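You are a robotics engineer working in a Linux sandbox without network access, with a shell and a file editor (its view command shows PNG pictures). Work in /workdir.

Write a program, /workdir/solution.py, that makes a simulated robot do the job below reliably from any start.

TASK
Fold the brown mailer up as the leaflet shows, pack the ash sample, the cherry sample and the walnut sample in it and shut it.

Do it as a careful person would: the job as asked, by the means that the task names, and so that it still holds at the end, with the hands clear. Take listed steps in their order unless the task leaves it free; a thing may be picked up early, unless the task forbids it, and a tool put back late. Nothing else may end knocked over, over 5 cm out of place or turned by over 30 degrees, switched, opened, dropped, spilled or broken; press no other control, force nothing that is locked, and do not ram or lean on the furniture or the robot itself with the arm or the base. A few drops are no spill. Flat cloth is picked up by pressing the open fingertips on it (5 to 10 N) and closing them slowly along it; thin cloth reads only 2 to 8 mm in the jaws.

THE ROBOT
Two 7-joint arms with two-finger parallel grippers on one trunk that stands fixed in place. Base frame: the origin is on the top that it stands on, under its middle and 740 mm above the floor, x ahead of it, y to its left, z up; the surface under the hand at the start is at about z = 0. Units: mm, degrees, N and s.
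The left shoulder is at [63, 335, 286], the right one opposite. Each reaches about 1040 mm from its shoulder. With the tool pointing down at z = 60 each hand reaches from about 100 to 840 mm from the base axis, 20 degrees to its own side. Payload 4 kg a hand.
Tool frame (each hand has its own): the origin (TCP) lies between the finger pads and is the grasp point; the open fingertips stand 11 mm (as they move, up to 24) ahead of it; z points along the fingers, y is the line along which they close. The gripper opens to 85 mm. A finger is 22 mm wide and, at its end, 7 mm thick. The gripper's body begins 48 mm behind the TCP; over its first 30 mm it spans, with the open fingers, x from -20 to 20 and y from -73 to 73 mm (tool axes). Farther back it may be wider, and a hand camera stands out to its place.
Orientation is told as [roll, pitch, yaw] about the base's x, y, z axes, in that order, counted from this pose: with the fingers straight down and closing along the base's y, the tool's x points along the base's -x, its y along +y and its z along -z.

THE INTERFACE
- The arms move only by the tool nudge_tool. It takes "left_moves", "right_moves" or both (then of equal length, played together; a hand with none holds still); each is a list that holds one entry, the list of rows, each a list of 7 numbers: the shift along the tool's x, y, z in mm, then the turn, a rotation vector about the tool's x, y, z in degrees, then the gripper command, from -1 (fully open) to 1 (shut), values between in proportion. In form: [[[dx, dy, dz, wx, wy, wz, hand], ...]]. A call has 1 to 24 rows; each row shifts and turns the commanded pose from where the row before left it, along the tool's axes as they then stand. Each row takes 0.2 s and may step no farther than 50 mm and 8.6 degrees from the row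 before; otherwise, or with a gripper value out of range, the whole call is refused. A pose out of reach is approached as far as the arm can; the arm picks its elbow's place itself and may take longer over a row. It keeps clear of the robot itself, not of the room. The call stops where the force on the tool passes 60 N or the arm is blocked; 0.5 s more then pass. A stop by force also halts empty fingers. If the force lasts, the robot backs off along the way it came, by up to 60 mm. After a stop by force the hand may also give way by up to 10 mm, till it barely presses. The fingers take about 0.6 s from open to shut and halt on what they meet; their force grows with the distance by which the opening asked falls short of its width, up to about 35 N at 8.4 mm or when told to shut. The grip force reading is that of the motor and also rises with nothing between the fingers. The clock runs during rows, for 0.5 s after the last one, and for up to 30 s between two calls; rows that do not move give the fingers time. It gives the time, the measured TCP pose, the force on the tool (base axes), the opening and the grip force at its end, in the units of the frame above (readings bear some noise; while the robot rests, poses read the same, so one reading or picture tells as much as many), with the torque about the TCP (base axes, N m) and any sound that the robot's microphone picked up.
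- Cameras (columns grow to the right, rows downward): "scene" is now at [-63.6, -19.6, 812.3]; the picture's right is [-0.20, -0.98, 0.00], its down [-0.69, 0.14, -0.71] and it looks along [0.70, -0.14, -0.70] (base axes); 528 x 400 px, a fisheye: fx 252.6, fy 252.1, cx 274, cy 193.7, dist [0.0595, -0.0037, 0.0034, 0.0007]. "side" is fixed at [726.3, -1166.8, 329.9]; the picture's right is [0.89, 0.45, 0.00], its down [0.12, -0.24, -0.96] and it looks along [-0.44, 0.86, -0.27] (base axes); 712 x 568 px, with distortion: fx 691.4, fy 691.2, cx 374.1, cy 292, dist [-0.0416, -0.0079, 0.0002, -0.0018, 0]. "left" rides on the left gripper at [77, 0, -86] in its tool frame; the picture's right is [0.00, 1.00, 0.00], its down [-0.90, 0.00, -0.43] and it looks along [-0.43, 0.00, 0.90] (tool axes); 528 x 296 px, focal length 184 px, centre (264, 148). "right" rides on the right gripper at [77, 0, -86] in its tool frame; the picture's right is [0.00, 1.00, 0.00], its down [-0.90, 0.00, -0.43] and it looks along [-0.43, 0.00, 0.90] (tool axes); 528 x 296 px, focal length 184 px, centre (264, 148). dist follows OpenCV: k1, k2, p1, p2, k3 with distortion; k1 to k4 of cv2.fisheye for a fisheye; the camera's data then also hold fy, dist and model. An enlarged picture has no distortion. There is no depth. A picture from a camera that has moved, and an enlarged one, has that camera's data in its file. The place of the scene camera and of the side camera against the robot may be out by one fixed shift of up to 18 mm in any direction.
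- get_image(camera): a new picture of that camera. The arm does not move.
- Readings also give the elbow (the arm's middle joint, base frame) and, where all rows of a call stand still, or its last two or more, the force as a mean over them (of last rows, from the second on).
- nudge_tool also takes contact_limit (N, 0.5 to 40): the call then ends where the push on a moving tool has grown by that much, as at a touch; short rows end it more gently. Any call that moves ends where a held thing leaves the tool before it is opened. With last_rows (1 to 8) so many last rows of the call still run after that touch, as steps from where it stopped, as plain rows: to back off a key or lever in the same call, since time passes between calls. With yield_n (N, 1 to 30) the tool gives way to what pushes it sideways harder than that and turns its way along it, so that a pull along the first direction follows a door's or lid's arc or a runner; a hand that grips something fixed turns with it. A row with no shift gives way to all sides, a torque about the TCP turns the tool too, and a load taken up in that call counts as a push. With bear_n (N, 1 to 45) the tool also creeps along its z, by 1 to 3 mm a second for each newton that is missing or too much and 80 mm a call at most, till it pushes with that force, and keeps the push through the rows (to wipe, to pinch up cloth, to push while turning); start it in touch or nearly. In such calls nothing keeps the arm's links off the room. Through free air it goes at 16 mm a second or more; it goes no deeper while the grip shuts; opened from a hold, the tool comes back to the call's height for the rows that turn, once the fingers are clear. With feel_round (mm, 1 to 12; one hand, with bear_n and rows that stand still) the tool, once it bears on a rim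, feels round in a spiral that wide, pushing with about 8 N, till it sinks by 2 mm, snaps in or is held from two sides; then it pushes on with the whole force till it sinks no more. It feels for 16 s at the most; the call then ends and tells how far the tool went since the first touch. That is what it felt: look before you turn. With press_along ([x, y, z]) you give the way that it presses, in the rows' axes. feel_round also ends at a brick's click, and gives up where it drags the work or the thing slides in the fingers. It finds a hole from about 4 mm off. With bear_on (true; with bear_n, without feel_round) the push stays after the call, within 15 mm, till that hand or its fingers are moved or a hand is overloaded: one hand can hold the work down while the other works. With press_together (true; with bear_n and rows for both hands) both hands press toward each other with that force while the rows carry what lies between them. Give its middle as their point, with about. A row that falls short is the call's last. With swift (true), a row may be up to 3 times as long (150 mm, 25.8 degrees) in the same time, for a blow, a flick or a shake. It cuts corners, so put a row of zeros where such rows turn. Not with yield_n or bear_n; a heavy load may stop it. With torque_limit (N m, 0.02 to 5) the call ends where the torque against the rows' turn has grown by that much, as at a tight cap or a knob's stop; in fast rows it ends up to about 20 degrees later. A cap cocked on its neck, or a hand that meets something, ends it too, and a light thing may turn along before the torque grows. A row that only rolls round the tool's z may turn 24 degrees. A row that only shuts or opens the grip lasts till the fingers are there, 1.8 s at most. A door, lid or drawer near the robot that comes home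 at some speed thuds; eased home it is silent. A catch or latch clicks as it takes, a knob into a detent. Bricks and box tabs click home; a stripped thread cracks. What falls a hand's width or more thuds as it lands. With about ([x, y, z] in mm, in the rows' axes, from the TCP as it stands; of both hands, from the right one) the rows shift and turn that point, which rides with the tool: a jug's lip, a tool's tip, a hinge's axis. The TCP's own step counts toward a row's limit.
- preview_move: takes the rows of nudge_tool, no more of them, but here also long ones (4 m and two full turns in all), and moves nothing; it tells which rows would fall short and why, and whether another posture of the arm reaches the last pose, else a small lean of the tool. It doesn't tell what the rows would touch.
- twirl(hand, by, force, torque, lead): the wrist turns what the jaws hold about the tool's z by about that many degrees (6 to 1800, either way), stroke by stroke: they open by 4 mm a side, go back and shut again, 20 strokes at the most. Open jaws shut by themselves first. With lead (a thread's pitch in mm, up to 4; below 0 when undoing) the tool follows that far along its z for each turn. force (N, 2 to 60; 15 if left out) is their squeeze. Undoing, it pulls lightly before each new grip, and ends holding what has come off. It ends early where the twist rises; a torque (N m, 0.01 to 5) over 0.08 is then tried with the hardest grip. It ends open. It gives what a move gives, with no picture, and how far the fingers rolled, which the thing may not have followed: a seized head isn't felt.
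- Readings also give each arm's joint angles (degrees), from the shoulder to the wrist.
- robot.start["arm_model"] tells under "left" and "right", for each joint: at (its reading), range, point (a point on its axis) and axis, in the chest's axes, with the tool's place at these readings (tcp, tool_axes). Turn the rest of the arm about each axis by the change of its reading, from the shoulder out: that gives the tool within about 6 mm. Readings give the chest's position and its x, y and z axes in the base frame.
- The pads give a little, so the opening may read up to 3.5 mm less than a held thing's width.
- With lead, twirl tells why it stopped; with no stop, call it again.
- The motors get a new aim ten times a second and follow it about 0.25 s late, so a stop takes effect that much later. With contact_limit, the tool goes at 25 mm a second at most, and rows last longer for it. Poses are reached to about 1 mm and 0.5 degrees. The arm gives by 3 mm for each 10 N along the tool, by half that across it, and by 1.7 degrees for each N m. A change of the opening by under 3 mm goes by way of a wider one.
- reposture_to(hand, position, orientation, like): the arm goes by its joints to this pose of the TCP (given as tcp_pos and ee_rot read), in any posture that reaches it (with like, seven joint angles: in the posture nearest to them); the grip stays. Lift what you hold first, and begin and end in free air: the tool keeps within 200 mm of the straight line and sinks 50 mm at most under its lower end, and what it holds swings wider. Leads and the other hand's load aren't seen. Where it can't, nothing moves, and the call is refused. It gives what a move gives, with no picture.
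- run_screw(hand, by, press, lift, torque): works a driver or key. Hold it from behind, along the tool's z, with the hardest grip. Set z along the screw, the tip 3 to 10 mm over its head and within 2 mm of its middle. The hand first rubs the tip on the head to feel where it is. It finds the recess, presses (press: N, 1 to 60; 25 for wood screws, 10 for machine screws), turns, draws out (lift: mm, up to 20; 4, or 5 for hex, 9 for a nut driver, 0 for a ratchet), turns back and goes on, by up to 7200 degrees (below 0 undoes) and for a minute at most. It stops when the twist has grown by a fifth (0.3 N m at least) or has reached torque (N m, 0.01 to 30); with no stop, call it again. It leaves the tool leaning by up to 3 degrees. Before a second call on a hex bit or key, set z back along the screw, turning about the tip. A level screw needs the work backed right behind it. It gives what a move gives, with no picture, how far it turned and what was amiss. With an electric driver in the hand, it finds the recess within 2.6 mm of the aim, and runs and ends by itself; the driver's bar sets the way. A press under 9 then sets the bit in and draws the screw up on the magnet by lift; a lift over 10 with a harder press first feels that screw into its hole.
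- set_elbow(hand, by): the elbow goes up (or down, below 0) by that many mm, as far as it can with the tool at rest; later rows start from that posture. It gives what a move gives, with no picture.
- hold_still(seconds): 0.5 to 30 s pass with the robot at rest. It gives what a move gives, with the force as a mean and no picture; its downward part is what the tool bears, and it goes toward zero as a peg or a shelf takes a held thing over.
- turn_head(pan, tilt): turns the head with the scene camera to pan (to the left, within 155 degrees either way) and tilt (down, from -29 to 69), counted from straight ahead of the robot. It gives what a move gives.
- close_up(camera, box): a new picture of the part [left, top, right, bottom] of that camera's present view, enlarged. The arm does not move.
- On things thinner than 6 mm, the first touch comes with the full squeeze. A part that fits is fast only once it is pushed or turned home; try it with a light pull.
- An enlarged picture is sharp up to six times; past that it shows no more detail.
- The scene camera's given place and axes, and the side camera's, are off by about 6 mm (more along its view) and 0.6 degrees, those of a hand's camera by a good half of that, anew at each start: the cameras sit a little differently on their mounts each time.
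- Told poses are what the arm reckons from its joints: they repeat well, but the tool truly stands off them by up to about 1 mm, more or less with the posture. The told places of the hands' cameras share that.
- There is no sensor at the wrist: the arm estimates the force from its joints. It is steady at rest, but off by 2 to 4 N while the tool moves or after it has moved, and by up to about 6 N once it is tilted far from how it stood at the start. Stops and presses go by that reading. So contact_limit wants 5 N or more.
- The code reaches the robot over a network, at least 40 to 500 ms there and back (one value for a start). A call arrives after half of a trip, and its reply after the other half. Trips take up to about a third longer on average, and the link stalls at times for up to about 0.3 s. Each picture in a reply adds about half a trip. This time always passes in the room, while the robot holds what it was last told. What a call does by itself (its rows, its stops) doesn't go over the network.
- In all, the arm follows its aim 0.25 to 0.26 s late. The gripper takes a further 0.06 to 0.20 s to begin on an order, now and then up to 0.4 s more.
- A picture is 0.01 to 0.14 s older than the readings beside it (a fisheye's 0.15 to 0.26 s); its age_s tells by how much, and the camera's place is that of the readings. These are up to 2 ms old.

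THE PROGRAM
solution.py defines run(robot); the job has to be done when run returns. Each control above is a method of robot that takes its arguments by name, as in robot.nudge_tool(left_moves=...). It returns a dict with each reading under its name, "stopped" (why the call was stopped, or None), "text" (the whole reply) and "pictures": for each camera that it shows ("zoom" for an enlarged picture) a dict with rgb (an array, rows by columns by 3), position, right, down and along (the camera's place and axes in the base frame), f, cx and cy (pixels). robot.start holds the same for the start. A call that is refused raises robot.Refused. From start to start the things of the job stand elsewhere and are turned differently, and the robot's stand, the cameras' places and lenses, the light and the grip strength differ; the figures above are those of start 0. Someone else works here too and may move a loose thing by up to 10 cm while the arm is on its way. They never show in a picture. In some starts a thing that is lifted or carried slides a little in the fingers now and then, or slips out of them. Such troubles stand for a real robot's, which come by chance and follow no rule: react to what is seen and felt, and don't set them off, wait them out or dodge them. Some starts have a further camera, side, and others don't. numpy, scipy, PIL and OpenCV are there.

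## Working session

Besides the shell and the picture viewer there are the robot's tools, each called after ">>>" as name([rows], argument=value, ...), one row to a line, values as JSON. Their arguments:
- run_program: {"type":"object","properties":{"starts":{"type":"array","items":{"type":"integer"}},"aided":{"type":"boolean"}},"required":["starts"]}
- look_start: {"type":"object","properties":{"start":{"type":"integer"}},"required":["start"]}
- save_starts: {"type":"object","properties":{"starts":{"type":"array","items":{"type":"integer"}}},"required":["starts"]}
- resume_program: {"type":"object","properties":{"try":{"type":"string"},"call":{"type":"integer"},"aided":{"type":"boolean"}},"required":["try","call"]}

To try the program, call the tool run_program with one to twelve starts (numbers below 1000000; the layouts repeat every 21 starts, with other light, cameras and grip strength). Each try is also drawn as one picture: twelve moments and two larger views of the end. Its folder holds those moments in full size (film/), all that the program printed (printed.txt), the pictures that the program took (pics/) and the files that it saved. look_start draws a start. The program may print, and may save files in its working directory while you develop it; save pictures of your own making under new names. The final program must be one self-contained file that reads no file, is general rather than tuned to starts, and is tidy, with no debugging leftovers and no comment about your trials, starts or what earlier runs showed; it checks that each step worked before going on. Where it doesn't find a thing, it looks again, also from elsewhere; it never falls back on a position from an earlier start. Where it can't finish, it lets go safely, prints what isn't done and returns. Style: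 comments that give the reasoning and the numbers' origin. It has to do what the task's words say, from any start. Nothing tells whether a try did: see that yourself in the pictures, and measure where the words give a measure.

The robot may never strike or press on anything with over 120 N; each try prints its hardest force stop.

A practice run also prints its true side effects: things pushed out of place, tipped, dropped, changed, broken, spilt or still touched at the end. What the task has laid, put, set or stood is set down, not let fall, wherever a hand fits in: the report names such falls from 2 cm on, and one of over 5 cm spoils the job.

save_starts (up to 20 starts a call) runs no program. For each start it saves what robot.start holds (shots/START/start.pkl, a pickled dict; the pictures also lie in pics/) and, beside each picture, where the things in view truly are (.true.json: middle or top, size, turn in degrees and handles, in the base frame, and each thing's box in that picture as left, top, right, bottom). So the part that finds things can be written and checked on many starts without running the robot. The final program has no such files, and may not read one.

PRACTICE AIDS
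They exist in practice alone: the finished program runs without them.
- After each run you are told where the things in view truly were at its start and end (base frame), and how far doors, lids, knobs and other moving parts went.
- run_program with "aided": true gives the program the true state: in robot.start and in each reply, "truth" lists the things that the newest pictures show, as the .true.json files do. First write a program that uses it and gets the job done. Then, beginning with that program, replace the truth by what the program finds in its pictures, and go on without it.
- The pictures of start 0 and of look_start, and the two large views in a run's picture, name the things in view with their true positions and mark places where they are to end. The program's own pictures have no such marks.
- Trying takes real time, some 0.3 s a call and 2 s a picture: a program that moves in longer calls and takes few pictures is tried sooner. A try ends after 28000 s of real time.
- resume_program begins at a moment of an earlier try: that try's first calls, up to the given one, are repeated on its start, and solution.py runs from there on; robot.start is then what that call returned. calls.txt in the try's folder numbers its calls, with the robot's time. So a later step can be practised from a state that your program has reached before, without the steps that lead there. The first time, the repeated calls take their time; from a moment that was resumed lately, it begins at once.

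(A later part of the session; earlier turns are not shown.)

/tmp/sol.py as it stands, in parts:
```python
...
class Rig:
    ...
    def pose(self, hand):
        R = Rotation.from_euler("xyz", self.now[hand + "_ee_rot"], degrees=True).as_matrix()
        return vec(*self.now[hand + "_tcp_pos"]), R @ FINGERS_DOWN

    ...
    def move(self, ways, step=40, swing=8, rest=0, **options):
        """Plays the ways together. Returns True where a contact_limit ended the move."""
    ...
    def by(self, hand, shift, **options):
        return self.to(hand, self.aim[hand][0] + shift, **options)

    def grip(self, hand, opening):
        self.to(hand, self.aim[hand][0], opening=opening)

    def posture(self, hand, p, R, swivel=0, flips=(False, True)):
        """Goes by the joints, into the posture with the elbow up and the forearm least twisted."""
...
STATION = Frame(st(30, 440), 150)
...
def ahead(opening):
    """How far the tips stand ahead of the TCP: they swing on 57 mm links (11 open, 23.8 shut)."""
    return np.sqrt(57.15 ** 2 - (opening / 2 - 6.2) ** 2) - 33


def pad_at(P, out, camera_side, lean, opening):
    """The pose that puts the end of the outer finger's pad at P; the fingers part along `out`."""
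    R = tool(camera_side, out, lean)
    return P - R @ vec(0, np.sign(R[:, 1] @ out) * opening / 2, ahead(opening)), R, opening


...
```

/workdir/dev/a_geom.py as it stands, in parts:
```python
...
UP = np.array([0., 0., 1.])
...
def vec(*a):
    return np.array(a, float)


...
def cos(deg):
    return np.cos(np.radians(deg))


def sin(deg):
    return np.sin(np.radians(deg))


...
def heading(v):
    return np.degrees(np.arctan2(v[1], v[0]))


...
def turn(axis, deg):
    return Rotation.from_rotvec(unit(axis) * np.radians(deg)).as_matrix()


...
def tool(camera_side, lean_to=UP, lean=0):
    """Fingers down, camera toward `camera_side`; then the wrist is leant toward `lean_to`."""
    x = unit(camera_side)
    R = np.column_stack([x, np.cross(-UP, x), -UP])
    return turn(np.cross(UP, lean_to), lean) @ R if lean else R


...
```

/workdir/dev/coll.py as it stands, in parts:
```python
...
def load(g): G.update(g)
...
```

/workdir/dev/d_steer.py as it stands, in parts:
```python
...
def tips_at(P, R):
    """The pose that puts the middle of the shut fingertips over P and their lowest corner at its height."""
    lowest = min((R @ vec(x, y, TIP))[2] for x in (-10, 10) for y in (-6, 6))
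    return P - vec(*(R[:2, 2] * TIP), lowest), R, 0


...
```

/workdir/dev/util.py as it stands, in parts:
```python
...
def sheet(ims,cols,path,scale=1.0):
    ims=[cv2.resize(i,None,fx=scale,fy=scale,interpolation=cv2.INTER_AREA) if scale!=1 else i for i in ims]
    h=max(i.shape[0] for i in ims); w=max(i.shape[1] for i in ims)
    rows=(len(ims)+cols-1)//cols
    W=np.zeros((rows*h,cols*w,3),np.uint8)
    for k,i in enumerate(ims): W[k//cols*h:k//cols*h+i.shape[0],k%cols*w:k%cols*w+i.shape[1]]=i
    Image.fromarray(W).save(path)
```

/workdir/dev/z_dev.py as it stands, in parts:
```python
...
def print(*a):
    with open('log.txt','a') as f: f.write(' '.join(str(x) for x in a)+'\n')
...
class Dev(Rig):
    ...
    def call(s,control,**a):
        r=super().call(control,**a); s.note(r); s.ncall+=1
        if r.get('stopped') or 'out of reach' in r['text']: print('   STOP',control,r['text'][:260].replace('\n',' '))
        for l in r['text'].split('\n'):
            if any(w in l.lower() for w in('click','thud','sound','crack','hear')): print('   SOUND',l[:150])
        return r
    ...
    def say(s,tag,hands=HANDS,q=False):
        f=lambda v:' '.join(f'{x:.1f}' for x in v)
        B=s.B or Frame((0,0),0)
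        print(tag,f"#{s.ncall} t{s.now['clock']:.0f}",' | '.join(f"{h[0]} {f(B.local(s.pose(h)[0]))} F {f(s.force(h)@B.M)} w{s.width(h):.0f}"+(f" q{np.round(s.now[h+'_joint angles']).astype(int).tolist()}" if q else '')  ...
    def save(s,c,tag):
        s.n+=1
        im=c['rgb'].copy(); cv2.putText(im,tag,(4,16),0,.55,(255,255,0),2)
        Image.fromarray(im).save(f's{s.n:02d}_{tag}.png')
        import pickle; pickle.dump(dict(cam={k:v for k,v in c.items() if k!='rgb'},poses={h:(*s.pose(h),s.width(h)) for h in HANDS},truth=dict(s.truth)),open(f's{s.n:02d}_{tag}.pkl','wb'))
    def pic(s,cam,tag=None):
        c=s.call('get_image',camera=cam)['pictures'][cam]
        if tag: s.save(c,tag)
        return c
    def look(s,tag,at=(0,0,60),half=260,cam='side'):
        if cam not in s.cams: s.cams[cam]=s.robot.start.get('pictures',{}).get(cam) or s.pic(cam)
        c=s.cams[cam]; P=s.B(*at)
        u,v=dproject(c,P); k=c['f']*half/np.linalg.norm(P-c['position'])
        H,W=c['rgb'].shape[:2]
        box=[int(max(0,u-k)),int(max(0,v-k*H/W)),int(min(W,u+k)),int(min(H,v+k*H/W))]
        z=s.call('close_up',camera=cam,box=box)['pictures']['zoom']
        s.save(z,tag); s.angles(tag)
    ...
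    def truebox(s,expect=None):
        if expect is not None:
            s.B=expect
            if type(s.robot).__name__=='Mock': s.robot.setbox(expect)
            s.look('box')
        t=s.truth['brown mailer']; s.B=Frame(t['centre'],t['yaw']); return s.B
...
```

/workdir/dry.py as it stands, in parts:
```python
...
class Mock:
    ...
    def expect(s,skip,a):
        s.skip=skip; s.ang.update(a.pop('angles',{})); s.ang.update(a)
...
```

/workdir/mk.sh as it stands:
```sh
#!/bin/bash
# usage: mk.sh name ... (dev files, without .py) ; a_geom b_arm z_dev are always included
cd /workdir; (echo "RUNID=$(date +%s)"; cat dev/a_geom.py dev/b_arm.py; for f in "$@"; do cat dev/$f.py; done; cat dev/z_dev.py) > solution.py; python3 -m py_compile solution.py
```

```bash
cd /workdir && cat dev/c_blank.py dev/d_steer.py; for s in 15 1 13 4 9; do echo == $s; grep -n -A14 "^ears" runs/048_start$s/log.txt | cut -c1-220 | head -0; done; sed -n '/^ears/,$p' runs/048_start15/log.txt | cut -c1-230 | head -40
```

```text
# ---------------------------------------------------------------- the mailer

# The mailer's own frame: u along its base, v toward the lid, origin under the base's middle.
# All measures were taken from enlarged pictures of the blank. The card is 3 thick.
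HALF_OUTLINE = vec((0, -129.5), (101, -129.5), (133, -125), (157, -112), (157, -62), (173, -62), (179, -59),
                   (245, -55), (245, 55), (179, 59), (173, 62), (157, 62), (157, 112), (133, 125), (101, 127.5),
                   (101, 134), (110, 137), (125, 149), (140, 167), (152, 185), (152, 223), (93, 244.5),
                   (89, 251), (89, 295), (84, 306), (72, 311.5))
OUTLINE = np.vstack([HALF_OUTLINE, HALF_OUTLINE[:0:-1] * [-1, 1]])

# Where it is folded: both hands reach all of it, and the lid's wings clear the right arm's foot.
STATION = Frame(st(30, 440), 150)
MAST = vec(-5, 0, 0)


def densely(outline, gap):
    ends = zip(outline, np.roll(outline, -1, 0))
    return np.vstack([np.linspace(a, b, int(np.linalg.norm(b - a) / gap) + 1, endpoint=False) for a, b in ends])


def off_segment(P, A, B):
    """Distance of the points P from the segments A-B."""
    k = np.clip(((P - A) * (B - A)).sum(-1) / ((B - A) ** 2).sum(-1), 0, 1)
    return np.linalg.norm(P - A - k[..., None] * (B - A), axis=-1)


# ---------------------------------------------------------------- steering the flat blank

# A fingertip grips the card no better than the table does, so the blank cannot be dragged by
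# pressing on it. Two fingertips in opposite notches of its outline hold it captive without any
# force. Each notch: its corner, and the headings in which its two edges face.
NOTCHES = {"front": ((157, -62), (0, -90)), "back": ((157, 62), (0, 90)),
           "wing": ((98.5, 127.7), (85, -51)), "tuck": ((91, 245), (0, 70))}
OPPOSITE = [("back", "front"), ("tuck", "front"), ("wing", "front"), ("wing", "wing"), ("tuck", "wing")]
CAGES = sorted({pair[::order] for a, b in OPPOSITE for side in (1, -1) for order in (1, -1)
                for pair in [((a, side), (b, -side))]})
PIVOT = vec(0, 53, 0)    # middle of the smallest circle round the blank


def notch(name, side, out=0, tip_heading=None):
    """Where the middle of the shut tips (22 by 13) stands in a notch, or `out` mm before that."""
    corner, faces = NOTCHES[name]
    normals = np.array([toward(a)[:2] * [side, 1] for a in faces])
    if tip_heading is None:
        clear = [12, 12]
    else:
        clear = 1 + 11 * abs(normals @ toward(tip_heading)[:2]) + 6.5 * abs(normals @ toward(tip_heading + 90)[:2])
    return vec(*(np.multiply(corner, [side, 1]) + np.linalg.solve(normals, clear) + out * unit(normals.sum(0))), 0)


def needed_lean(hand, P):
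    """Degrees by which the wrist must lean toward its shoulder (below 0: away) to put the tips at P."""
    d = np.linalg.norm((P - SHOULDER[hand])[..., :2], axis=-1)
    return np.degrees(np.arcsin(np.clip((d - np.clip(d, 275, 705)) / (WRIST_TO_TCP + TIP), -1, 1)))


def tips_at(P, R):
    """The pose that puts the middle of the shut fingertips over P and their lowest corner at its height."""
    lowest = min((R @ vec(x, y, TIP))[2] for x in (-10, 10) for y in (-6, 6))
    return P - vec(*(R[:2, 2] * TIP), lowest), R, 0


def reaching(hand, P, camera_side):
    """Shut fingertips at P, as upright as the arm's reach allows."""
    return tips_at(P, tool(camera_side, unit((SHOULDER[hand] - P) * [1, 1, 0]), needed_lean(hand, P)))


class Route:
    """Cost to the station from every pose on a grid (back, along, yaw), for every cage."""
    STEP, SWING, NEW_CAGE = 15., 7.5, 12.

    def __init__(self, leaflet_foot, samples=()):
        goal = STATION.out(PIVOT)
        self.axes = [goal @ BACK + self.STEP * np.arange(-13, 4), goal @ ALONG + self.STEP * np.arange(-9, 12),
                     STATION.yaw + np.arange(0, 360, self.SWING)]
        back, along, yaw = np.meshgrid(*self.axes, indexing="ij")
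        pivots = back[..., None] * BACK + along[..., None] * ALONG
        c, s = cos(yaw)[..., None], sin(yaw)[..., None]

        def placed(point):
            u, v = point[0] - PIVOT[0], point[1] - PIVOT[1]
            return pivots + c * vec(u, v, 0) + s * vec(-v, u, 0)

        def gap(P, Q):
            return np.linalg.norm((P - Q)[..., :2], axis=-1)

        # Tight poses and leaning hands are dear but not barred, so that any start can be left.
        room = np.min([np.min([leaflet_foot - P @ BACK, gap(P, MAST) - 60] + [gap(P, S) - 45 for S in samples], axis=0)
                       for P in map(placed, densely(OUTLINE, 40))], axis=0)
        foot = {h: SHOULDER[h] * [1, 1, 0] for h in HANDS}
        tolls = []
        for cage in CAGES:
            L, R = (placed(notch(*n, out=10)) for n in cage)
            lean = np.maximum(needed_lean("left", L), -needed_lean("right", R))
            free = ((lean < 16) & (gap(R, foot["right"]) < 700) & (gap(L, MAST) > 170)
                    & (np.maximum(L @ BACK, R @ BACK) < leaflet_foot - 55)
                    # 165: a hand with its camera beside the other arm's links
                    & (off_segment(L, foot["right"], R) > 165) & (off_segment(R, foot["left"], L) > 200)
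                    & (off_segment(foot["right"], foot["left"], L) > 165))
            tolls.append(np.where(free, 1 + lean / 6 + np.where(room > 15, 0, 25 - room), np.inf))
        self.toll = np.array(tolls, np.float32)
        self.moves = [m for m in np.ndindex(3, 3, 3) if m != (1, 1, 1)]
        self.cost, before = np.full(self.toll.shape, np.inf, np.float32), None
        self.cost[:, 13, 9, 0] = np.where(np.isfinite(self.toll[:, 13, 9, 0]), 0, np.inf)
        while not np.array_equal(self.cost, before):
            before = self.cost
            cost = np.minimum(before, self.onward().min(0))
            self.cost = np.where(np.isfinite(self.toll), np.minimum(cost, cost.min(0) + self.NEW_CAGE), np.inf)

    def onward(self):
        """The cost by way of each neighbouring pose."""
        wide = np.pad(self.cost, [(0, 0), (1, 1), (1, 1), (0, 0)], constant_values=np.inf)
        wide, n = np.pad(wide, [(0, 0)] * 3 + [(1, 1)], "wrap"), self.cost.shape
        return np.array([wide[:, i:i + n[1], j:j + n[2], k:k + n[3]] + math.hypot(i - 1, j - 1, k - 1) * self.toll
                         for i, j, k in self.moves])

    def frame(self, cell):
        back, along, yaw = (axis[i] for axis, i in zip(self.axes, cell))
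        return Frame(st(back, along) - turn(UP, yaw) @ PIVOT, yaw)

    def strokes(self, blank):
        """[(cage, poses)] that take the blank to the station."""
        P = blank.out(PIVOT)
        back, along, yaw = np.meshgrid(*self.axes, indexing="ij")
        off = np.sqrt(((back - P @ BACK) ** 2 + (along - P @ ALONG) ** 2) / self.STEP ** 2
                      + (wrap(yaw - blank.yaw) / self.SWING) ** 2)
        entry = np.where(off < 1.5, self.cost.min(0) + 3 * off, np.inf)    # by way of a grid pose close by
        if not np.isfinite(entry.min()):
            raise Trouble("the mailer lies where the hands cannot steer it")
        cell = np.unravel_index(entry.argmin(), entry.shape)
        onward, strokes = self.onward(), []
        while not strokes or self.cost[(slice(None), *cell)].min() > 0:
            cage, poses = self.cost[(slice(None), *cell)].argmin(), [self.frame(cell)]
            while 0 < self.cost[(cage, *cell)] > onward[(slice(None), cage, *cell)].min() - 1e-3:
                i, j, k = self.moves[onward[(slice(None), cage, *cell)].argmin()]
                cell = (cell[0] + i - 1, cell[1] + j - 1, (cell[2] + k - 1) % len(self.axes[2]))
                poses.append(self.frame(cell))
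            strokes.append((CAGES[cage], poses if strokes else [blank] + poses))
        return strokes


CAMERA_SIDE = -30    # heading of both hand cameras while steering: away from shoulders and leaflet


def stroke(rig, cage, poses):
    """Closes the cage round the blank, takes it through the poses and opens the cage again."""
    def ways(steps):
        return {h: [reaching(h, blank.out(notch(*n, out, CAMERA_SIDE - blank.yaw)) + z * UP, toward(CAMERA_SIDE))
                    for blank, out, z in steps] for h, n in zip(HANDS, cage)}

    # The tips' corners are rounded, so they must graze the table to meet the card squarely.
    rig.move(ways([(poses[0], 22, 70), (poses[0], 22, 8)]))
    rig.move(ways([(poses[0], 22, -.2), (poses[0], 0, -.2)]), step=8)
    rig.move(ways([(blank, 0, -.2) for blank in poses[1:]]), step=22)
    rig.move(ways([(poses[-1], 8, 1), (poses[-1], 8, 70)]))


== 15
== 1
== 13
== 4
== 9
ears #146 t252 l 63.1 -8.7 27.8 F 7.4 -6.5 28.5 w0 | r -223.5 -18.9 62.6 F -2.5 1.8 0.2 w0
  > ears Lfroear=91 fro=79 Rfroear=-7 Rbacear=-28 bac=79 lid=-39? tuc=25? Lbacear=88 | box -1 0 2 yaw -1 tilt 0
edge give 7.2 shift 0.0 #148 t257 r -221.4 1.4 23.8 F -10.3 1.2 -0.6 w52
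lifted give 4.9 #149 t261 r -178.9 1.6 87.5 F -5.5 3.2 4.1 w51
roll #155 t277 r -98.6 0.2 78.0 F -3.3 2.0 1.0 w46
roll #156 t279 r -97.3 0.7 68.6 F -2.2 1.8 1.8 w29
rolled #160 t281 l 63.9 -7.5 27.7 F 5.2 -4.3 29.0 w0 | r -94.6 0.2 65.8 F 10.6 4.0 26.9 w21
  > rolled Lfroear=90 fro=79 Ltop=34 Linn=123 Lout=90 Rfroear=-7 Rbacear=-28 bac=80 lid=-39? tuc=25? Lbacear=90 | box -1 1 2 yaw 1 tilt 0
pinch g18 #164 t286 l 67.7 -12.1 100.0 F 0.2 -1.0 -0.9 w0 | r -100.3 32.7 49.9 F 0.0 0.6 1.3 w10
press20 g5 #167 t292 l -99.7 -59.6 93.8 F 3.7 -5.2 19.2 w0 | r -100.6 33.1 49.9 F -0.1 1.3 0.9 w10
press32 g3 #168 t294 l -99.6 -59.6 93.5 F 4.2 -8.6 32.2 w0 | r -100.3 33.4 50.2 F 0.0 1.4 0.5 w10
press38 g3 #169 t296 l -99.2 -59.9 93.3 F 3.6 -8.2 37.7 w0 | r -100.4 33.4 50.5 F -0.2 1.6 1.6 w10
press38 g32 #171 t300 l -98.4 -59.5 93.3 F 1.9 -7.1 38.3 w0 | r -100.5 33.8 50.5 F -1.1 1.3 2.7 w9
   STOP nudge_tool clock: 304.4 left_tcp_pos: [451.9, -289.4, 92.7] left_ee_rot: [2.9, -37.2, -120.1] left_wrist_force: [1.0, 3.0, -0.1] left_mean force: [3.86, 6.34, 37.8] left_ft_torque: [-0.06, -0.02, -0.12] left_gripper_width:
press38 g7 #173 t304 l -98.7 -61.1 92.7 F 0.6 -3.1 -0.1 w0 | r -100.4 33.6 49.7 F -0.2 1.5 0.3 w9
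press42 g36 #175 t313 l -102.7 -59.3 92.1 F 13.3 -14.1 38.8 w0 | r -101.4 33.9 49.3 F -2.4 2.8 0.4 w10
   STOP nudge_tool clock: 317.6 left_tcp_pos: [456.2, -293.4, 90.9] left_ee_rot: [5.5, -38.9, -121.8] left_wrist_force: [0.1, 4.4, 1.5] left_mean force: [1.51, 10.34, 40.25] left_ft_torque: [-0.31, -0.08, -0.18] left_gripper_width
press42 g3 #177 t318 l -104.4 -59.7 90.9 F 2.0 -3.9 1.5 w0 | r -101.7 33.6 50.3 F -1.2 2.5 -0.2 w10
press44 g24 #179 t322 l -109.4 -58.5 84.0 F 8.9 -13.0 37.9 w0 | r -101.6 34.0 50.3 F 0.3 2.2 0.0 w9
press44 g5 #181 t325 l -104.3 -55.4 25.4 F 15.4 -14.2 39.0 w0 | r -101.2 33.4 49.9 F 1.7 0.7 0.9 w12
Traceback (most recent call last):
  File "solution.py", line 1457, in run
    try: main(Dev(robot))
         ~~~~^^^^^^^^^^^^
  File "solution.py", line 1385, in main
    do(b,Stub(b))
    ~~^^^^^^^^^^^
  File "solution.py", line 1273, in do
    fold_side(rig, eyes, "right", -1, lambda B: None)
    ~~~~~~~~~^^^^^^^^^^^^^^^^^^^^^^^^^^^^^^^^^^^^^^^^
  File "solution.py", line 1224, in fold_side
    lock_side(rig, hand, eyes.mailer("rolled"), side)
    ~~~~~~~~~^^^^^^^^^^^^^^^^^^^^^^^^^^^^^^^^^^^^^^^^
  File "solution.py", line 683, in lock_side
    raise Trouble("the tabs of a side wall did not click home")
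<run_path>.Trouble: the tabs of a side wall did not click home
```

```bash
cd /workdir && ls runs/048_start15 runs/048_start15/film; for s in 1 13 4 9; do echo == $s; sed -n '/^rolled/,$p' runs/048_start$s/log.txt | grep -E "^(rolled|pinch|press|  > rolled|  > locked|   SOUND|locked)" | cut -c1-200 | head -24; done
```

```text
runs/048_start15:
calls.txt
film
film.png
log.txt
pics
printed.txt
solution.py
v01_first.pkl
v02_second.pkl
v03_third.pkl
v04_samples.pkl
v05_sample_ash.pkl
v06_sample_ash.pkl
v07_sample_cherry.pkl
v08_sample_cherry.pkl
v09_sample_walnut.pkl
v10_sample_walnut.pkl
v11_parked.pkl
v12_stroke.pkl
v13_stroke.pkl
v14_station.pkl
v15_front.pkl
v16_back.pkl
v17_held.pkl
v18_ear.pkl
v19_ears.pkl
v20_rolled.pkl

runs/048_start15/film:
00_0s.png
01_19s.png
02_45s.png
03_63s.png
04_83s.png
05_101s.png
06_127s.png
07_158s.png
08_188s.png
09_225s.png
10_284s.png
11_327s.png
== 1
rolled #166 t282 l 63.6 -6.5 27.6 F 4.8 -4.5 28.5 w0 | r -94.1 -0.2 66.7 F 10.4 -0.6 27.4 w23
  > rolled Rbacear=-25 Rfroear=-7 bac=79 fro=80 lid=-38? tuc=14? Lbacear=90 Lout=90 Linn=122 Ltop=32 Lfroear=90 | box -0 1 2 yaw 0 tilt 0
pinch g7 #170 t287 l 67.3 -9.8 101.4 F 0.6 -1.7 0.4 w0 | r -101.2 31.1 52.6 F -1.2 -3.9 9.3 w13
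press20 g4 #173 t293 l -99.8 -60.3 93.1 F 3.7 -4.7 18.9 w0 | r -101.9 31.6 51.9 F -3.1 -2.2 6.0 w12
press32 g4 #174 t295 l -100.2 -60.2 92.7 F 3.5 -6.2 32.1 w0 | r -101.7 31.8 51.8 F -3.1 -1.8 5.1 w12
press38 g4 #175 t297 l -100.2 -60.4 92.6 F 3.0 -7.4 38.5 w0 | r -101.4 32.1 51.6 F -2.7 -1.5 4.1 w12
press38 g28 #177 t301 l -99.3 -60.4 91.9 F 2.7 -7.5 37.5 w0 | r -102.4 32.4 51.6 F -4.2 0.2 3.3 w9
press38 g19 #179 t305 l -98.7 -61.2 82.4 F 4.9 -9.4 37.9 w0 | r -103.3 33.4 51.3 F -3.5 -2.1 0.4 w9
press42 g18 #181 t309 l -99.4 -62.3 81.7 F -0.1 -3.8 -2.0 w0 | r -103.0 34.0 51.7 F -2.6 0.5 1.2 w9
press42 g2 #183 t313 l -100.3 -60.6 40.5 F -1.6 -4.3 1.5 w0 | r -103.6 34.2 50.8 F -2.1 1.3 0.8 w10
press44 g20 #185 t317 l -101.0 -60.9 25.2 F 15.0 -17.1 42.4 w0 | r -103.5 34.0 51.0 F -2.7 2.3 0.9 w9
press44 g2 #187 t321 l -101.3 -60.3 25.1 F 9.0 -14.9 43.6 w0 | r -103.3 33.9 51.8 F -1.7 -1.5 1.2 w11
== 13
rolled #172 t288 l 63.5 -6.5 27.8 F 6.1 -4.4 29.8 w0 | r -94.5 0.6 65.4 F 12.2 3.1 24.8 w22
  > rolled Rbacear=-27 bac=80 lid=-38? tuc=14? Rfroear=-6 Lbacear=90 Ltop=35 Linn=122 Lout=90 Lfroear=90 fro=79 | box -0 1 2 yaw 0 tilt 0
pinch g6 #176 t294 l 67.1 -10.2 99.4 F 0.4 1.9 -0.5 w0 | r -100.8 32.5 53.0 F -0.5 -0.7 6.6 w12
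press20 g3 #179 t299 l -99.3 -59.7 93.0 F 3.7 -3.8 19.1 w0 | r -100.7 33.4 51.5 F -2.2 2.2 2.4 w11
press32 g4 #180 t301 l -99.7 -59.7 92.6 F 4.2 -5.7 32.3 w0 | r -100.3 33.8 51.3 F -2.9 3.0 2.4 w11
press38 g3 #181 t303 l -100.2 -59.9 92.3 F 3.3 -5.5 36.9 w0 | r -100.1 33.6 51.0 F -2.9 3.6 2.6 w11
press38 g24 #183 t307 l -99.2 -59.7 92.2 F 1.8 -5.8 37.9 w0 | r -100.7 34.3 50.9 F -3.5 3.1 1.3 w10
press38 g4 #185 t311 l -98.8 -61.0 83.3 F 2.7 -7.5 37.8 w0 | r -100.3 33.3 50.3 F -3.4 3.5 0.0 w10
press42 g34 #187 t315 l -98.0 -62.2 81.8 F 1.7 -1.7 -0.1 w0 | r -100.6 34.7 50.4 F -1.6 4.7 1.0 w9
press42 g8 #189 t319 l -102.2 -59.7 52.7 F 1.7 -3.3 1.4 w0 | r -102.0 34.9 51.6 F -3.1 3.9 -0.8 w10
press44 g22 #191 t323 l -100.8 -60.4 25.1 F 16.1 -15.0 41.4 w0 | r -100.2 34.5 49.8 F -0.8 5.9 -0.4 w9
press44 g2 #193 t326 l -100.9 -60.0 25.3 F 11.5 -14.0 43.1 w0 | r -100.7 33.7 50.7 F -0.7 2.0 -0.8 w10
== 4
rolled #134 t246 l 62.7 -6.6 27.1 F 6.2 -2.1 29.2 w0 | r -94.6 0.4 64.8 F 10.1 5.3 24.6 w24
  > rolled Lfroear=90 fro=80 Lout=90 Ltop=33 Linn=122 Lbacear=90 Rfroear=-7 bac=79 Rbacear=-26 lid=-38? tuc=24? | box -1 0 2 yaw 0 tilt 0
== 9
rolled #158 t283 l 63.6 -7.4 27.6 F 6.8 -5.5 29.1 w0 | r -96.2 -0.7 60.0 F 5.2 -0.7 12.8 w17
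  > rolled Rbacear=-31 Rfroear=-8 bac=81 lid=-40? tuc=25? fro=81 Lbacear=90 Linn=122 Ltop=44 Lout=90 Lfroear=90 | box -0 1 2 yaw 0 tilt 0
pinch g6 #165 t292 l 67.8 -11.1 99.8 F 1.7 -0.8 -3.8 w0 | r -98.2 31.9 49.7 F 0.4 -1.6 -1.4 w10
press20 g4 #168 t297 l -96.9 -57.8 99.9 F 2.5 -1.6 18.9 w0 | r -98.4 32.1 49.4 F -2.5 -0.5 -1.0 w10
press32 g3 #169 t299 l -97.3 -57.6 99.0 F 3.8 -4.9 31.5 w0 | r -98.6 32.4 49.4 F -2.3 0.6 -1.0 w10
press38 g4 #170 t301 l -97.1 -57.5 98.3 F 4.7 -5.3 36.8 w0 | r -98.1 32.6 49.4 F -2.5 1.7 -0.3 w10
press38 g42 #172 t306 l -95.6 -57.5 98.7 F 2.6 0.7 0.0 w0 | r -98.2 32.8 49.4 F 0.4 0.2 -0.2 w10
   SOUND heard: click, click
press38 g1 #174 t311 l -106.6 -55.9 97.3 F 1.3 -3.8 34.1 w0 | r -98.4 33.1 49.4 F -3.3 2.8 0.4 w23
locked #180 t318 l -96.8 -87.8 126.2 F 1.1 -1.3 -2.0 w0 q[41, 59, -2, 56, -40, 60, -83] | r -98.2 32.9 50.0 F -3.5 2.4 2.0 w10 q[-45, 37, -33, 128, 13, 18, 67]
  > locked Rbacear=-31? Rfroear=-8? bac=84 lid=-40 tuc=25 fro=84 Lbacear=90 Linn=96 Ltop=84 Lout=90 Lfroear=90 | box 2 3 2 yaw 0 tilt 0
rolled #230 t422 l 95.3 0.3 62.3 F -3.4 -0.3 7.7 w17 | r -54.7 1.1 26.2 F 1.7 4.1 30.0 w0
  > rolled Rinn=127 Rtop=46 Rbacear=90 Rout=90 Rfroear=90 bac=84 lid=-41? tuc=25? fro=84? Lbacear=90 Linn=97 Ltop=82 Lout=90 Lfroear=90 | box -1 -0 2 yaw 0 tilt 0
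pinch g4 #235 t429 l 99.7 32.6 49.8 F 2.7 -2.5 -0.5 w11 | r -51.5 3.5 108.5 F -1.5 -2.0 -2.1 w0
```

```bash
cd /workdir && python3 -c "
from PIL import Image
ims=[Image.open(f'runs/048_start{s}/film/'+f) for s,f in ((15,'10_284s.png'),(15,'11_327s.png'))]
print([i.size for i in ims])
W=sum(i.size[0] for i in ims); o=Image.new('RGB',(W,ims[0].size[1])); x=0
for i in ims: o.paste(i,(x,0)); x+=i.size[0]
o.save('pics/sheet.png')"; ls runs/048_start1/film runs/048_start13/film; cat dev/e21.py | head -40
```

```text
[(640, 400), (640, 400)]
runs/048_start1/film:
00_0s.png
01_18s.png
02_42s.png
03_60s.png
04_81s.png
05_101s.png
06_128s.png
07_160s.png
08_190s.png
09_226s.png
10_285s.png
11_323s.png

runs/048_start13/film:
00_0s.png
01_19s.png
02_46s.png
03_63s.png
04_80s.png
05_103s.png
06_122s.png
07_156s.png
08_186s.png
09_229s.png
10_290s.png
11_328s.png
import os
S2=eval(os.environ.get('S2','(22,557,119)'))
STATION2=Frame(st(*S2[:2]),S2[2])
SW=float(os.environ.get('SW',0))
def main(b):
    mock=type(b.robot).__name__=='Mock'
    if mock:
        B=b.truebox(STATION); b.posture('left',tips_at(B(65,-5,3),tool(-B.V,-B.V,8))[0],tool(-B.V,-B.V,8),20); b.grip('left',0); b.posture('right',B(-99.4,0,54),tool(-B.V)); b.grip('right',10)
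        b.expect(angles={'front':82,('front ear',1):-22,'back':82,'lid':-39,'tuck':26,('back ear',1):-31,**{(n,-1):90 for n in('outer','top','inner','front ear','back ear')}},skip=[(n,-1) for n in('outer','top','inner','front ear','back ear')])
    B=b.truebox(STATION); b.grip('right',16)
    lock_side(b,'right',B,-1); b.grip('right',0); B=b.truebox(B)
    b.move({'left':[(B(-30,-110,170),b.aim['left'][1]),(B(150,-110,200),tool(-B.V))]})
    b.expect(list(PANELS)); slide(b,'right',B,STATION2); B=b.truebox(STATION2)
    b.grip('right',34); b.by('right',-85*b.aim['right'][1][:,2]); b.look('let go'); B=b.truebox()
    b.expect()
    b.to('right',B(-70,0,135),tool(-B.U)); hold_down(b,'right',B(-55,0,3),tool(-B.U),95)
    b.posture('left',B(230,40,130),tool(B.U,B.U,40),SW); b.say('EARS',q=True)
    ear(b,'left',B,1,1); b.say('q',q=True); ear(b,'left',B,1,-1); b.say('SIDE',q=True); B=b.truebox()
    b.to('left',B(240,-10,110),tool(-B.V,B.U,6))
    side_wall(b,'left',B,1); b.say('LOCK',q=True); lock_side(b,'left',b.truebox(),1); b.say('q',q=True)
    b.to('right',B(-150,-40,170),tool(-B.V))
    b.grip('left',34); b.by('left',-85*b.aim['left'][1][:,2]); b.look('free')
```

View /workdir/pics/sheet.png

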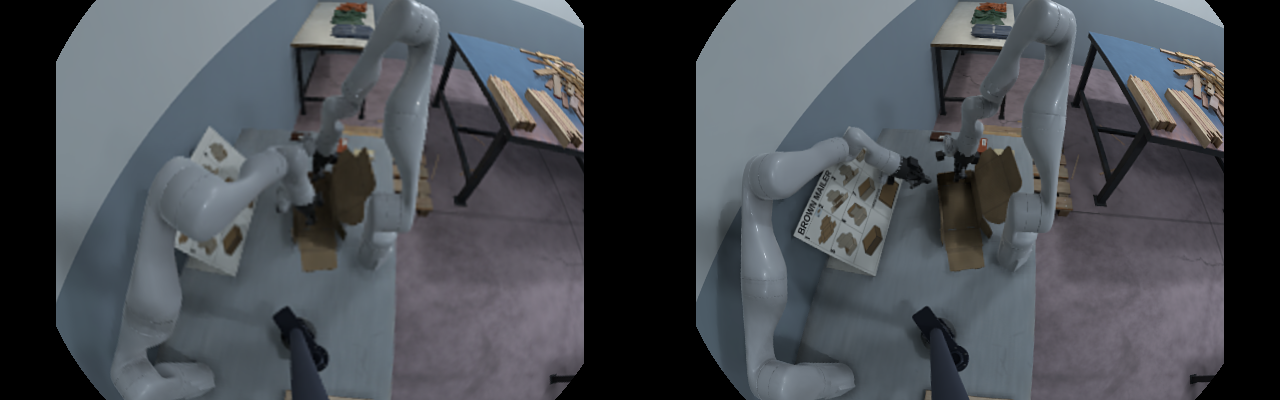

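```bash
cd /workdir && python3 -c "
import pickle
for s in (1,4,9,13,15): print(s, list(pickle.load(open(f'shots/{s}/start.pkl','rb'))['pictures']))"; grep -n "^roll" runs/048_start1/log.txt runs/048_start13/log.txt runs/048_start4/log.txt| cut -c1-150; sed -n '158,168p' runs/048_start1/calls.txt | cut -c1-150; cat dry.py | head -100; cat pr.sh sh.py
```

```text
1 ['scene', 'right', 'left', 'side']
4 ['scene', 'right', 'left', 'side']
9 ['scene', 'right', 'left', 'side']
13 ['scene', 'right', 'left', 'side']
15 ['scene', 'right', 'left', 'side']
runs/048_start1/log.txt:53:roll #161 t279 r -97.7 -0.3 78.2 F -1.4 0.3 3.3 w46
runs/048_start1/log.txt:54:roll #162 t280 r -96.8 -0.4 69.6 F -1.8 -1.8 3.9 w29
runs/048_start1/log.txt:55:rolled #166 t282 l 63.6 -6.5 27.6 F 4.8 -4.5 28.5 w0 | r -94.1 -0.2 66.7 F 10.4 -0.6 27.4 w23
runs/048_start13/log.txt:54:roll #167 t283 r -97.9 0.9 78.4 F -1.3 1.4 0.4 w46
runs/048_start13/log.txt:55:roll #168 t286 r -96.3 0.3 69.2 F 3.5 1.4 1.2 w30
runs/048_start13/log.txt:56:rolled #172 t288 l 63.5 -6.5 27.8 F 6.1 -4.4 29.8 w0 | r -94.5 0.6 65.4 F 12.2 3.1 24.8 w22
runs/048_start4/log.txt:42:roll #128 t241 r -98.1 0.9 77.7 F -2.5 -0.1 1.3 w46
runs/048_start4/log.txt:44:roll #130 t244 r -96.9 0.9 68.4 F -0.4 3.0 1.7 w30
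runs/048_start4/log.txt:45:rolled #134 t246 l 62.7 -6.6 27.1 F 6.2 -2.1 29.2 w0 | r -94.6 0.4 64.8 F 10.1 5.3 24.6 w24
158 270.4 s nudge_tool
159 273.7 s nudge_tool
160 276.7 s nudge_tool
161 278.6 s nudge_tool
162 280.3 s nudge_tool
163 281.8 s nudge_tool
164 281.9 s get_image
165 282.0 s get_image
166 282.1 s close_up
167 283.9 s nudge_tool
168 285.5 s nudge_tool
"""kinematic dry run of solution.py: python3 dry.py start [station]"""
import os; os.environ["DRY"]="1"
import sys,os,pickle,copy,runpy,tempfile,numpy as np
from scipy.spatial.transform import Rotation as Rot
sys.path.insert(0,'/workdir/dev'); from util import truth
G=runpy.run_path('/workdir/solution.py')
import coll; coll.load(G); C=os.environ.get('C')
class Refused(Exception): pass
class Mock:
    Refused=Refused
    def __init__(s,n,station):
        s.start=pickle.load(open(f'/workdir/shots/{n}/start.pkl','rb')); s.tr=truth(n)
        if station: s.tr['brown mailer'].update(centre=list(G['STATION'].c),yaw=G['STATION'].yaw)
        s.start['truth']=list(s.tr.values()); s.r={k:v for k,v in s.start.items() if k not in('pictures','truth')}
        s.r.update(stopped=None,text='')
        s.P={h:[np.array(s.r[h+'_tcp_pos'],float),G['FINGERS_DOWN'].copy()] for h in('left','right')}; s.bad=set(); s.n=0; s.flip={}; s.q={}
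    def setbox(s,F): s.tr['brown mailer'].update(centre=list(F.c),yaw=F.yaw)
    ang={}; skip=(); near={}
    def expect(s,skip,a):
        s.skip=skip; s.ang.update(a.pop('angles',{})); s.ang.update(a)
    worst={}; k=0
    low=[]
    def collide(s,hands):
        if os.environ.get('LOW') and s.n>=int(os.environ['LOW']):
            for h in hands:
                P=np.vstack(list(coll.world(*s.P[h],s.r[h+'_gripper_width']).values())); s.low.append(P[P[:,2]<26][::5])
            t=s.tr['brown mailer']; ang=dict(s.ang)
            for name,(M,tt) in G['folded'](G['Frame'](t['centre'],t['yaw']),ang).items():
                P=tt+G['PANELS'][name][3]@M.T; s.low.append(P[P[:,2]<26])
        if os.environ.get('R'):
            s.k+=1
            if s.k%3 or s.n<int(os.environ['R']): return
            poses={h:(*s.P[h],s.r[h+'_gripper_width']) for h in s.P}; o=coll.robot_clear(poses)
            for h in hands:
                P=np.vstack(list(coll.world(*poses[h]).values())); P=P[P[:,2]<270]
                if len(P): o[h,'leaflet']=((222+.58*P[:,2]-P@G['BACK'])*.87).min()
                if h in s.q: o[h,'joint']=G['spare'](s.q[h])+20; o[h,'wall']=380-coll.fk(h,s.q[h])[2][1]@G['BACK']-30
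            for k,v in o.items():
                if v<s.worst.get(k,(40,))[0]: s.worst[k]=(v,s.n+1)
        if not C or not int(C.split('-')[0])<=s.n+1<=int(C.split('-')[1]): return
        t=s.tr['brown mailer']; F=G['Frame'](t['centre'],t['yaw']); poses={h:(*s.P[h],s.r[h+'_gripper_width']) for h in s.P}
        o={k:v for k,v in coll.robot_clear(poses).items() if v<25}
        for h in hands: o.update({(h[0],*k):v for k,v in coll.clear(*poses[h],F,s.ang,s.skip,7).items() if not(k[0] in('tip','finger') and k[1] in('base',))})
        for k,v in o.items(): s.near[k]=min(v,s.near.get(k,99))
    def reply(s,**k):
        if s.near:
            import traceback; fr=[f for f in traceback.extract_stack() if f.filename.endswith('solution.py') and f.name not in('call','move','to','by','run','grip')]
            print('#%d'%(s.n+1),'/'.join(f.name for f in fr[1:]),'; '.join(' '.join(str(x).replace("'",'') for x in k)+' %.0f'%v for k,v in s.near.items())); s.near={}
        s.n+=1
        if os.environ.get('Q') and int(os.environ['Q'].split('-')[0])<=s.n<=int(os.environ['Q'].split('-')[1]):
            for h in s.q:
                E=coll.fk(h,s.q[h])[2][1]; a=G['arm_points'](h,*s.P[h])
                print('#%d'%s.n,h[0],s.q[h].round().astype(int),'sw',a and min(range(-120,121,2),key=lambda a:np.linalg.norm(G['arm_points'](h,*s.P[h],a)[1]-E)),end='   ')
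            print()
        for h,(p,R) in s.P.items():
            s.r[h+'_tcp_pos']=list(p); s.r[h+'_ee_rot']=list(Rot.from_matrix(R@G['FINGERS_DOWN']).as_euler('xyz',degrees=True))
            if h in s.q: s.r[h+'_joint angles']=list(s.q[h]); s.r[h+'_elbow']=list(coll.fk(h,s.q[h])[2][1])
        return dict(s.r,**k)
    def chk(s,h,like=None):
        p,R=s.P[h]
        if like is not None: s.q[h]=np.array(like,float)
        if h not in s.q: s.q[h]=np.array(s.start[h+'_joint angles'],float)
        q,err=coll.ik(h,s.q[h],p,R); s.q[h]=q; m=G['spare'](q); coll.Q[h]=q
        E=coll.fk(h,q)[2][1]; e=E@G['BACK']; s.emax=max(getattr(s,'emax',0),e)
        if (m<2 or err>1 or e>335) and (s.n,h) not in s.bad and not os.environ.get('R'): s.bad.add((s.n,h)); print('DRY call',s.n+1,h,'margin',round(m),'err',round(err),'elbow s',round(e),p.round(),q.round(),'wrist dist',round(np.linalg.norm(p-309.5*R[:,2]-G['SHOULDER'][h])))
    def nudge_tool(s,left_moves=None,right_moves=None,contact_limit=None,**k):
        stop=None
        ms={h:m[0] for h,m in(('left',left_moves),('right',right_moves)) if m}; n=len(next(iter(ms.values()))); assert 1<=n<=24
        for i in range(n):
            for h,m in ms.items():
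                r=np.array(m[i]); assert np.linalg.norm(r[:3])<=50.01 and (np.linalg.norm(r[3:6])<=8.61 or abs(r[5])<=24 and np.linalg.norm(r[:5])<1e-6) and abs(r[6])<=1,r
                p,R=s.P[h]; s.r[h+'_gripper_width']=(1-r[6])*42.5
                for f in((.33,.67,1) if C and np.linalg.norm(r[:3])>12 else (1,)):
                    s.P[h]=[p+f*R@r[:3],R@Rot.from_rotvec(f*np.radians(r[3:6])).as_matrix()]; s.collide([h])
                s.chk(h)
        s.r['clock']+=.2*n+.7
        return s.reply(stopped=stop,text='click' if k.get('bear_n',0)>35 else '')
    def reposture_to(s,hand,position,orientation,like=None):
        s.P[hand]=[np.array(position),Rot.from_euler('xyz',orientation,degrees=True).as_matrix()@G['FINGERS_DOWN']]; s.chk(hand,like); s.r['clock']+=5; return s.reply()
    def get_image(s,camera): return s.reply(pictures={camera:copy.deepcopy(s.start['pictures'][camera])},truth=list(s.tr.values()))
    def close_up(s,camera,box): return s.reply(pictures={'zoom':copy.deepcopy(s.start['pictures'][camera])},truth=list(s.tr.values()))
    def hold_still(s,seconds): return s.reply()
    def set_elbow(s,hand,by):
        p,R=s.P[hand]; E=coll.fk(hand,s.q[hand])[2][1]; sw=min(range(-120,121,2),key=lambda a:np.linalg.norm(G['arm_points'](hand,p,R,a)[1]-E)); z=E[2]+by
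        while abs(sw)>1 and by>0 and G['arm_points'](hand,p,R,sw)[1][2]<z:
            sw-=2*np.sign(sw); q=min((G['joints'](hand,p,R,sw,f) for f in(0,1)),key=lambda q:abs(q-s.q[hand]).max())
            if G['spare'](q)<0 or abs(q-s.q[hand]).max()>60: break
            s.q[hand]=q
        return s.reply()
    def turn_head(s,pan,tilt): return s.reply()
os.chdir(tempfile.mkdtemp()); m=Mock(int(sys.argv[1]),len(sys.argv)>2); G['run'](m)
if os.path.exists('log.txt'):
    t=open('log.txt').read(); print(t if os.environ.get('V') else t[t.index('Traceback'):] if 'Traceback' in t else t[-600:] if 'File "' in t else 'ok')
print('calls',m.n,'clock',round(m.r['clock']),'elbow s max',round(getattr(m,'emax',0)))
if m.worst: print('WORST (joint+20, wall-30)','; '.join('%s %.0f #%d'%(' '.join(k),*v) for k,v in m.worst.items()))

if m.low:
    P=np.vstack(m.low); S,T=P@G['BACK'],P@G['ALONG']
    print([(a,round(T[(S>=a)&(S<a+30)].max())) for a in range(-270,240,30) if ((S>=a)&(S<a+30)).any()])
#!/bin/bash
for d in $(ls -d /workdir/runs/* | tail -${1:-1}); do echo "== $d"; cut -c1-${2:-220} $d/log.txt; done
import sys,glob,os; sys.path.insert(0,'/workdir/dev')
from util import *
# usage: sh.py [-N | run] [cols] [scale] [first] [last]
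a=sys.argv[1:]
al=sorted(glob.glob('/workdir/runs/*'))
ds=al[-1:] if not a or a[0]=='-' else al[int(a[0]):] if a[0][0]=='-' else [glob.glob(f'/workdir/runs/{x}*')[0] for x in a[0].split(',')]
fs=[]
for d in ds:
    f=sorted(glob.glob(d+'/s[0-9][0-9]*_*.png'))
    if len(a)>3: f=f[int(a[3]):int(a[4]) if len(a)>4 else None]
    fs+=f
print(ds,len(fs))
sheet([np.array(Image.open(f).convert('RGB')) for f in fs],int(a[1]) if len(a)>1 else 3,'/workdir/pics/sheet.png',float(a[2]) if len(a)>2 else .7)
```

```bash
cd /workdir && sed -n 1,45p dev/coll.py | cut -c1-220
cat > dev/e24.py <<'EOF'
def straddle(B,side,v,z,lean,opening,tilt=0,u=99.4):
    R=turn(B.V,-side*tilt)@tool(-B.V,B.V,lean)
    return B(side*u,v,z+11*sin(abs(lean)))-ahead(opening)*R[:,2],R,opening
def main(b):
    mock=type(b.robot).__name__=='Mock'; side=-1; hand='right'
    if mock:
        B=b.truebox(STATION); b.posture('left',tips_at(B(65,-5,3),tool(-B.V,-B.V,8))[0],tool(-B.V,-B.V,8),20); b.grip('left',0); b.posture('right',B(-99.4,0,70),tool(-B.V)); b.grip('right',30)
        b.expect(angles={'front':82,('front ear',1):-22,'back':82,'lid':-39,'tuck':26,('back ear',1):-31,**{(n,-1):90 for n in('outer','top','inner','front ear','back ear')}},skip=[(n,-1) for n in('outer','top','inner','front ear','back ear')])
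    else: b.pic('scene')
    B=b.truebox(); out=side*B.U
    def lk(t): b.say(t+' g%.0f'%b.now[hand+'_gripper_force'],[hand]); b.look(t,at=(side*90,0,70),half=130)
    def outer(point,lean,opening=50): return pad_at(B(side*(103-point[0]),0,point[1]),out,-B.V,lean,opening)
    def span(curled,reach,height):
        low=vec(-1.5,height); top=max(curled-120,12)
        parts=((69.2,90),(7.2,90+top),(reach,90+curled),(1.5,curled))
        across=vec(0,1.5)+sum(l*vec(-cos(a),sin(a)) for l,a in parts)-low
        return outer(low,heading(across),np.linalg.norm(across))
    lk('start')
    b.move({hand:[span(140,42,40),span(140,52,35)]},step=8,swing=4); lk('slid')
    b.move({hand:[span(152,52,30),span(165,52,25)]},step=6,swing=4); lk('c165')
    b.move({hand:[straddle(B,side,0,23,0,11)]},step=6,swing=4,rest=4); lk('pinch')
    for lean,v in((15,-10),(28,-25),(40,-38)):
        b.move({hand:[straddle(B,side,v,26,lean,12)]},step=6,swing=4); lk('lean%d'%lean)
        R=b.aim[hand][1]; g=1-12/42.5
        def bear(f,g): b.call('nudge_tool',right_moves=[[[0,0,0,0,0,0,g]]*5],bear_n=f,press_along=(R.T@-UP).tolist())
        bear(25,g); p,Rn=b.pose(hand); z=(p+ahead(12)*Rn[:,2])[2]-11*sin(lean); lk('bear25 z%.1f'%z)
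        b.aim[hand]=b.pose(hand)
        if z>6.5 or mock and lean==40: break
    for f in(35,44):
        if b.heard: break
        bear(f,g); lk('bear%d'%f)
    for w in(7,12):
        if b.heard: break
        bear(44,1-w/42.5); lk('w%d'%w)
    b.aim[hand]=b.pose(hand)
    for tilt in(3,6):
        if b.heard: break
        p,R0=b.pose(hand); rv=R0.T@B.V*(-side*3)/4
        b.call('nudge_tool',right_moves=[[[0,0,0,*rv.tolist(),g]]*4+[[0]*6+[g]]*3],bear_n=44,press_along=(R0.T@-UP).tolist()); lk('tilt%d'%tilt)
    b.aim[hand]=b.pose(hand); b.by(hand,15*UP,step=5); lk('up')
EOF
./mk.sh c_blank h_model d_steer f_prim g_fold i_shut e24 && C=4-40 V=1 timeout 100 python3 dry.py 1 1 | grep -v "^  >" | cut -c1-200
```

```text
"""dev only: point cloud of the hand, clearances. load(G) binds the solution's globals."""
import numpy as np, functools
G={}
def load(g): G.update(g)
def bar(a,b,r,hx,g=3.):
    a,b=np.array(a,float),np.array(b,float); L=np.linalg.norm(b-a); d=(b-a)/L; n=np.array([-d[1],d[0]])
    ts=np.linspace(0,L,int(L/g)+2); ring=[a+t*d+s*r*n for t in ts for s in(-1,1)]+[c+r*np.array([np.cos(k),np.sin(k)]) for c in(a,b) for k in np.arange(0,6.28,.5)]
    return np.array([(x,*p) for p in ring for x in np.linspace(-hx,hx,int(2*hx/6)+2)]+[(x,*(a+t*d)) for t in ts for x in(-hx,hx)])
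def box(lo,hi,g=5.):
    ax=[np.linspace(l,h,int((h-l)/g)+2) for l,h in zip(lo,hi)]; P=np.stack(np.meshgrid(*ax,indexing='ij'),-1).reshape(-1,3)
    return P[((P==np.array(lo))|(P==np.array(hi))).any(1)]
def cyl(r,z0,z1,g=7.): return np.array([(r*np.cos(a),r*np.sin(a),z) for a in np.arange(0,6.28,g/r) for z in np.linspace(z0,z1,int((z1-z0)/g)+2)])
@functools.lru_cache(200)
def cloud(w):
    """tool frame; {part: points}"""
    y=w/2; tip=float(G['ahead'](w)); th=.8*(1-w/85)
    drv=(30.6+31.5*np.cos(th)+3.76*np.sin(th),-83.5+31.5*np.sin(th)-3.76*np.cos(th))
    t=np.vstack([box((-9.5,y,tip-3),(9.5,y+6.2,tip),2.5),box((-11,y,tip-7),(11,y+6.7,tip-2),2.5)])
    f=np.vstack([box((-11,y,tip-37.5),(11,y+6.7,tip-7),3),box((-8,y+6,tip-40),(8,y+12.6,tip-7),3)])
    l=np.vstack([bar((y+7,tip-44.5),(y+25.7,tip-51),6,13.5),bar((y+25.7,tip-51),drv,6,13.5),bar((13.2,-77.5),(y+7,tip-44.5),5.5,19.5),bar((30.6,-83.5),drv,6,13.5)])
    m=lambda P:np.vstack([P,P*[1,-1,1]])
    body=np.vstack([box((-30,-38,-95),(30,38,-68),6),cyl(40,-145,-80),cyl(46,-310,-145,12),box((-55,-20,-136),(-38,20,-101))])
    cam=np.vstack([box((40,-18,-108),(92,18,-72)),box((40,-46,-185),(72,46,-150),7)])
    return {'tip':m(t),'finger':m(f),'link':m(l),'body':body,'cam':cam}
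def poly_dist(P,poly):
    A=poly[:,:2]; Bb=np.roll(A,-1,0); Q=P[:,None,:2]; e=Bb-A
    k=np.clip(((Q-A)*e).sum(-1)/(e*e).sum(-1),0,1); d=np.linalg.norm(Q-A-k[...,None]*e,axis=-1).min(1)
    cr=e[:,0]*(Q-A)[...,1]-e[:,1]*(Q-A)[...,0]
    ang=np.arctan2((Q-A)[...,1],(Q-A)[...,0]); ins=abs(((np.roll(ang,-1,1)-ang+np.pi)%(2*np.pi)-np.pi).sum(1))>3
    d=np.where(ins,0,d); return np.hypot(d,np.maximum(abs(P[:,2]-1.5)-1.5,0))
def world(p,R,w): return {k:p+P@R.T for k,P in cloud(int(round(w))).items()}
def clear(p,R,w,frame,angles,skip=(),upto=12):
    out={}; W=world(p,R,w)
    for name,(M,t) in G['folded'](frame,angles).items():
        if name in skip: continue
        poly=G['PANELS'][name][3]; lo,hi=poly.min(0)-upto,poly.max(0)+upto
        for part,P in W.items():
            Q=(P-t)@M; Q=Q[((Q>lo)&(Q<hi)).all(1)]
            if len(Q):
                d=poly_dist(Q,poly).min()
                if d<upto: out[part,name]=d
    for part,P in W.items():
        if part not in('tip','finger') and P[:,2].min()<upto+8: out[part,'table']=P[:,2].min()
        s,t=P@G['BACK'],P@G['ALONG']; d=((222+.58*P[:,2]-s)*.87)[(P[:,2]<270)&(t>140)&(t<765)]
        if len(d) and d.min()<upto+10: out[part,'leaflet']=d.min()
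start g0 #5 t12 r -99.4 -0.0 70.0 F 0.0 0.0 0.0 w30
slid g0 #7 t14 r -87.3 -0.0 59.3 F 0.0 0.0 0.0 w39
c165 g0 #9 t15 r -94.8 -0.0 49.4 F 0.0 0.0 0.0 w22
pinch g0 #11 t16 r -99.4 -0.0 47.1 F 0.0 0.0 0.0 w11
lean15 g0 #13 t18 r -99.4 -3.7 52.2 F 0.0 0.0 0.0 w12
bear25 z26.0 g0 #15 t20 r -99.4 -3.7 52.2 F 0.0 0.0 0.0 w12
bear35 g0 #17 t21 r -99.4 -3.7 52.2 F 0.0 0.0 0.0 w12
   SOUND click
bear44 g0 #19 t23 r -99.4 -3.7 52.2 F 0.0 0.0 0.0 w12
up g0 #21 t24 r -99.4 -3.7 67.2 F 0.0 0.0 0.0 w12

calls 22 clock 24 elbow s max 84
```

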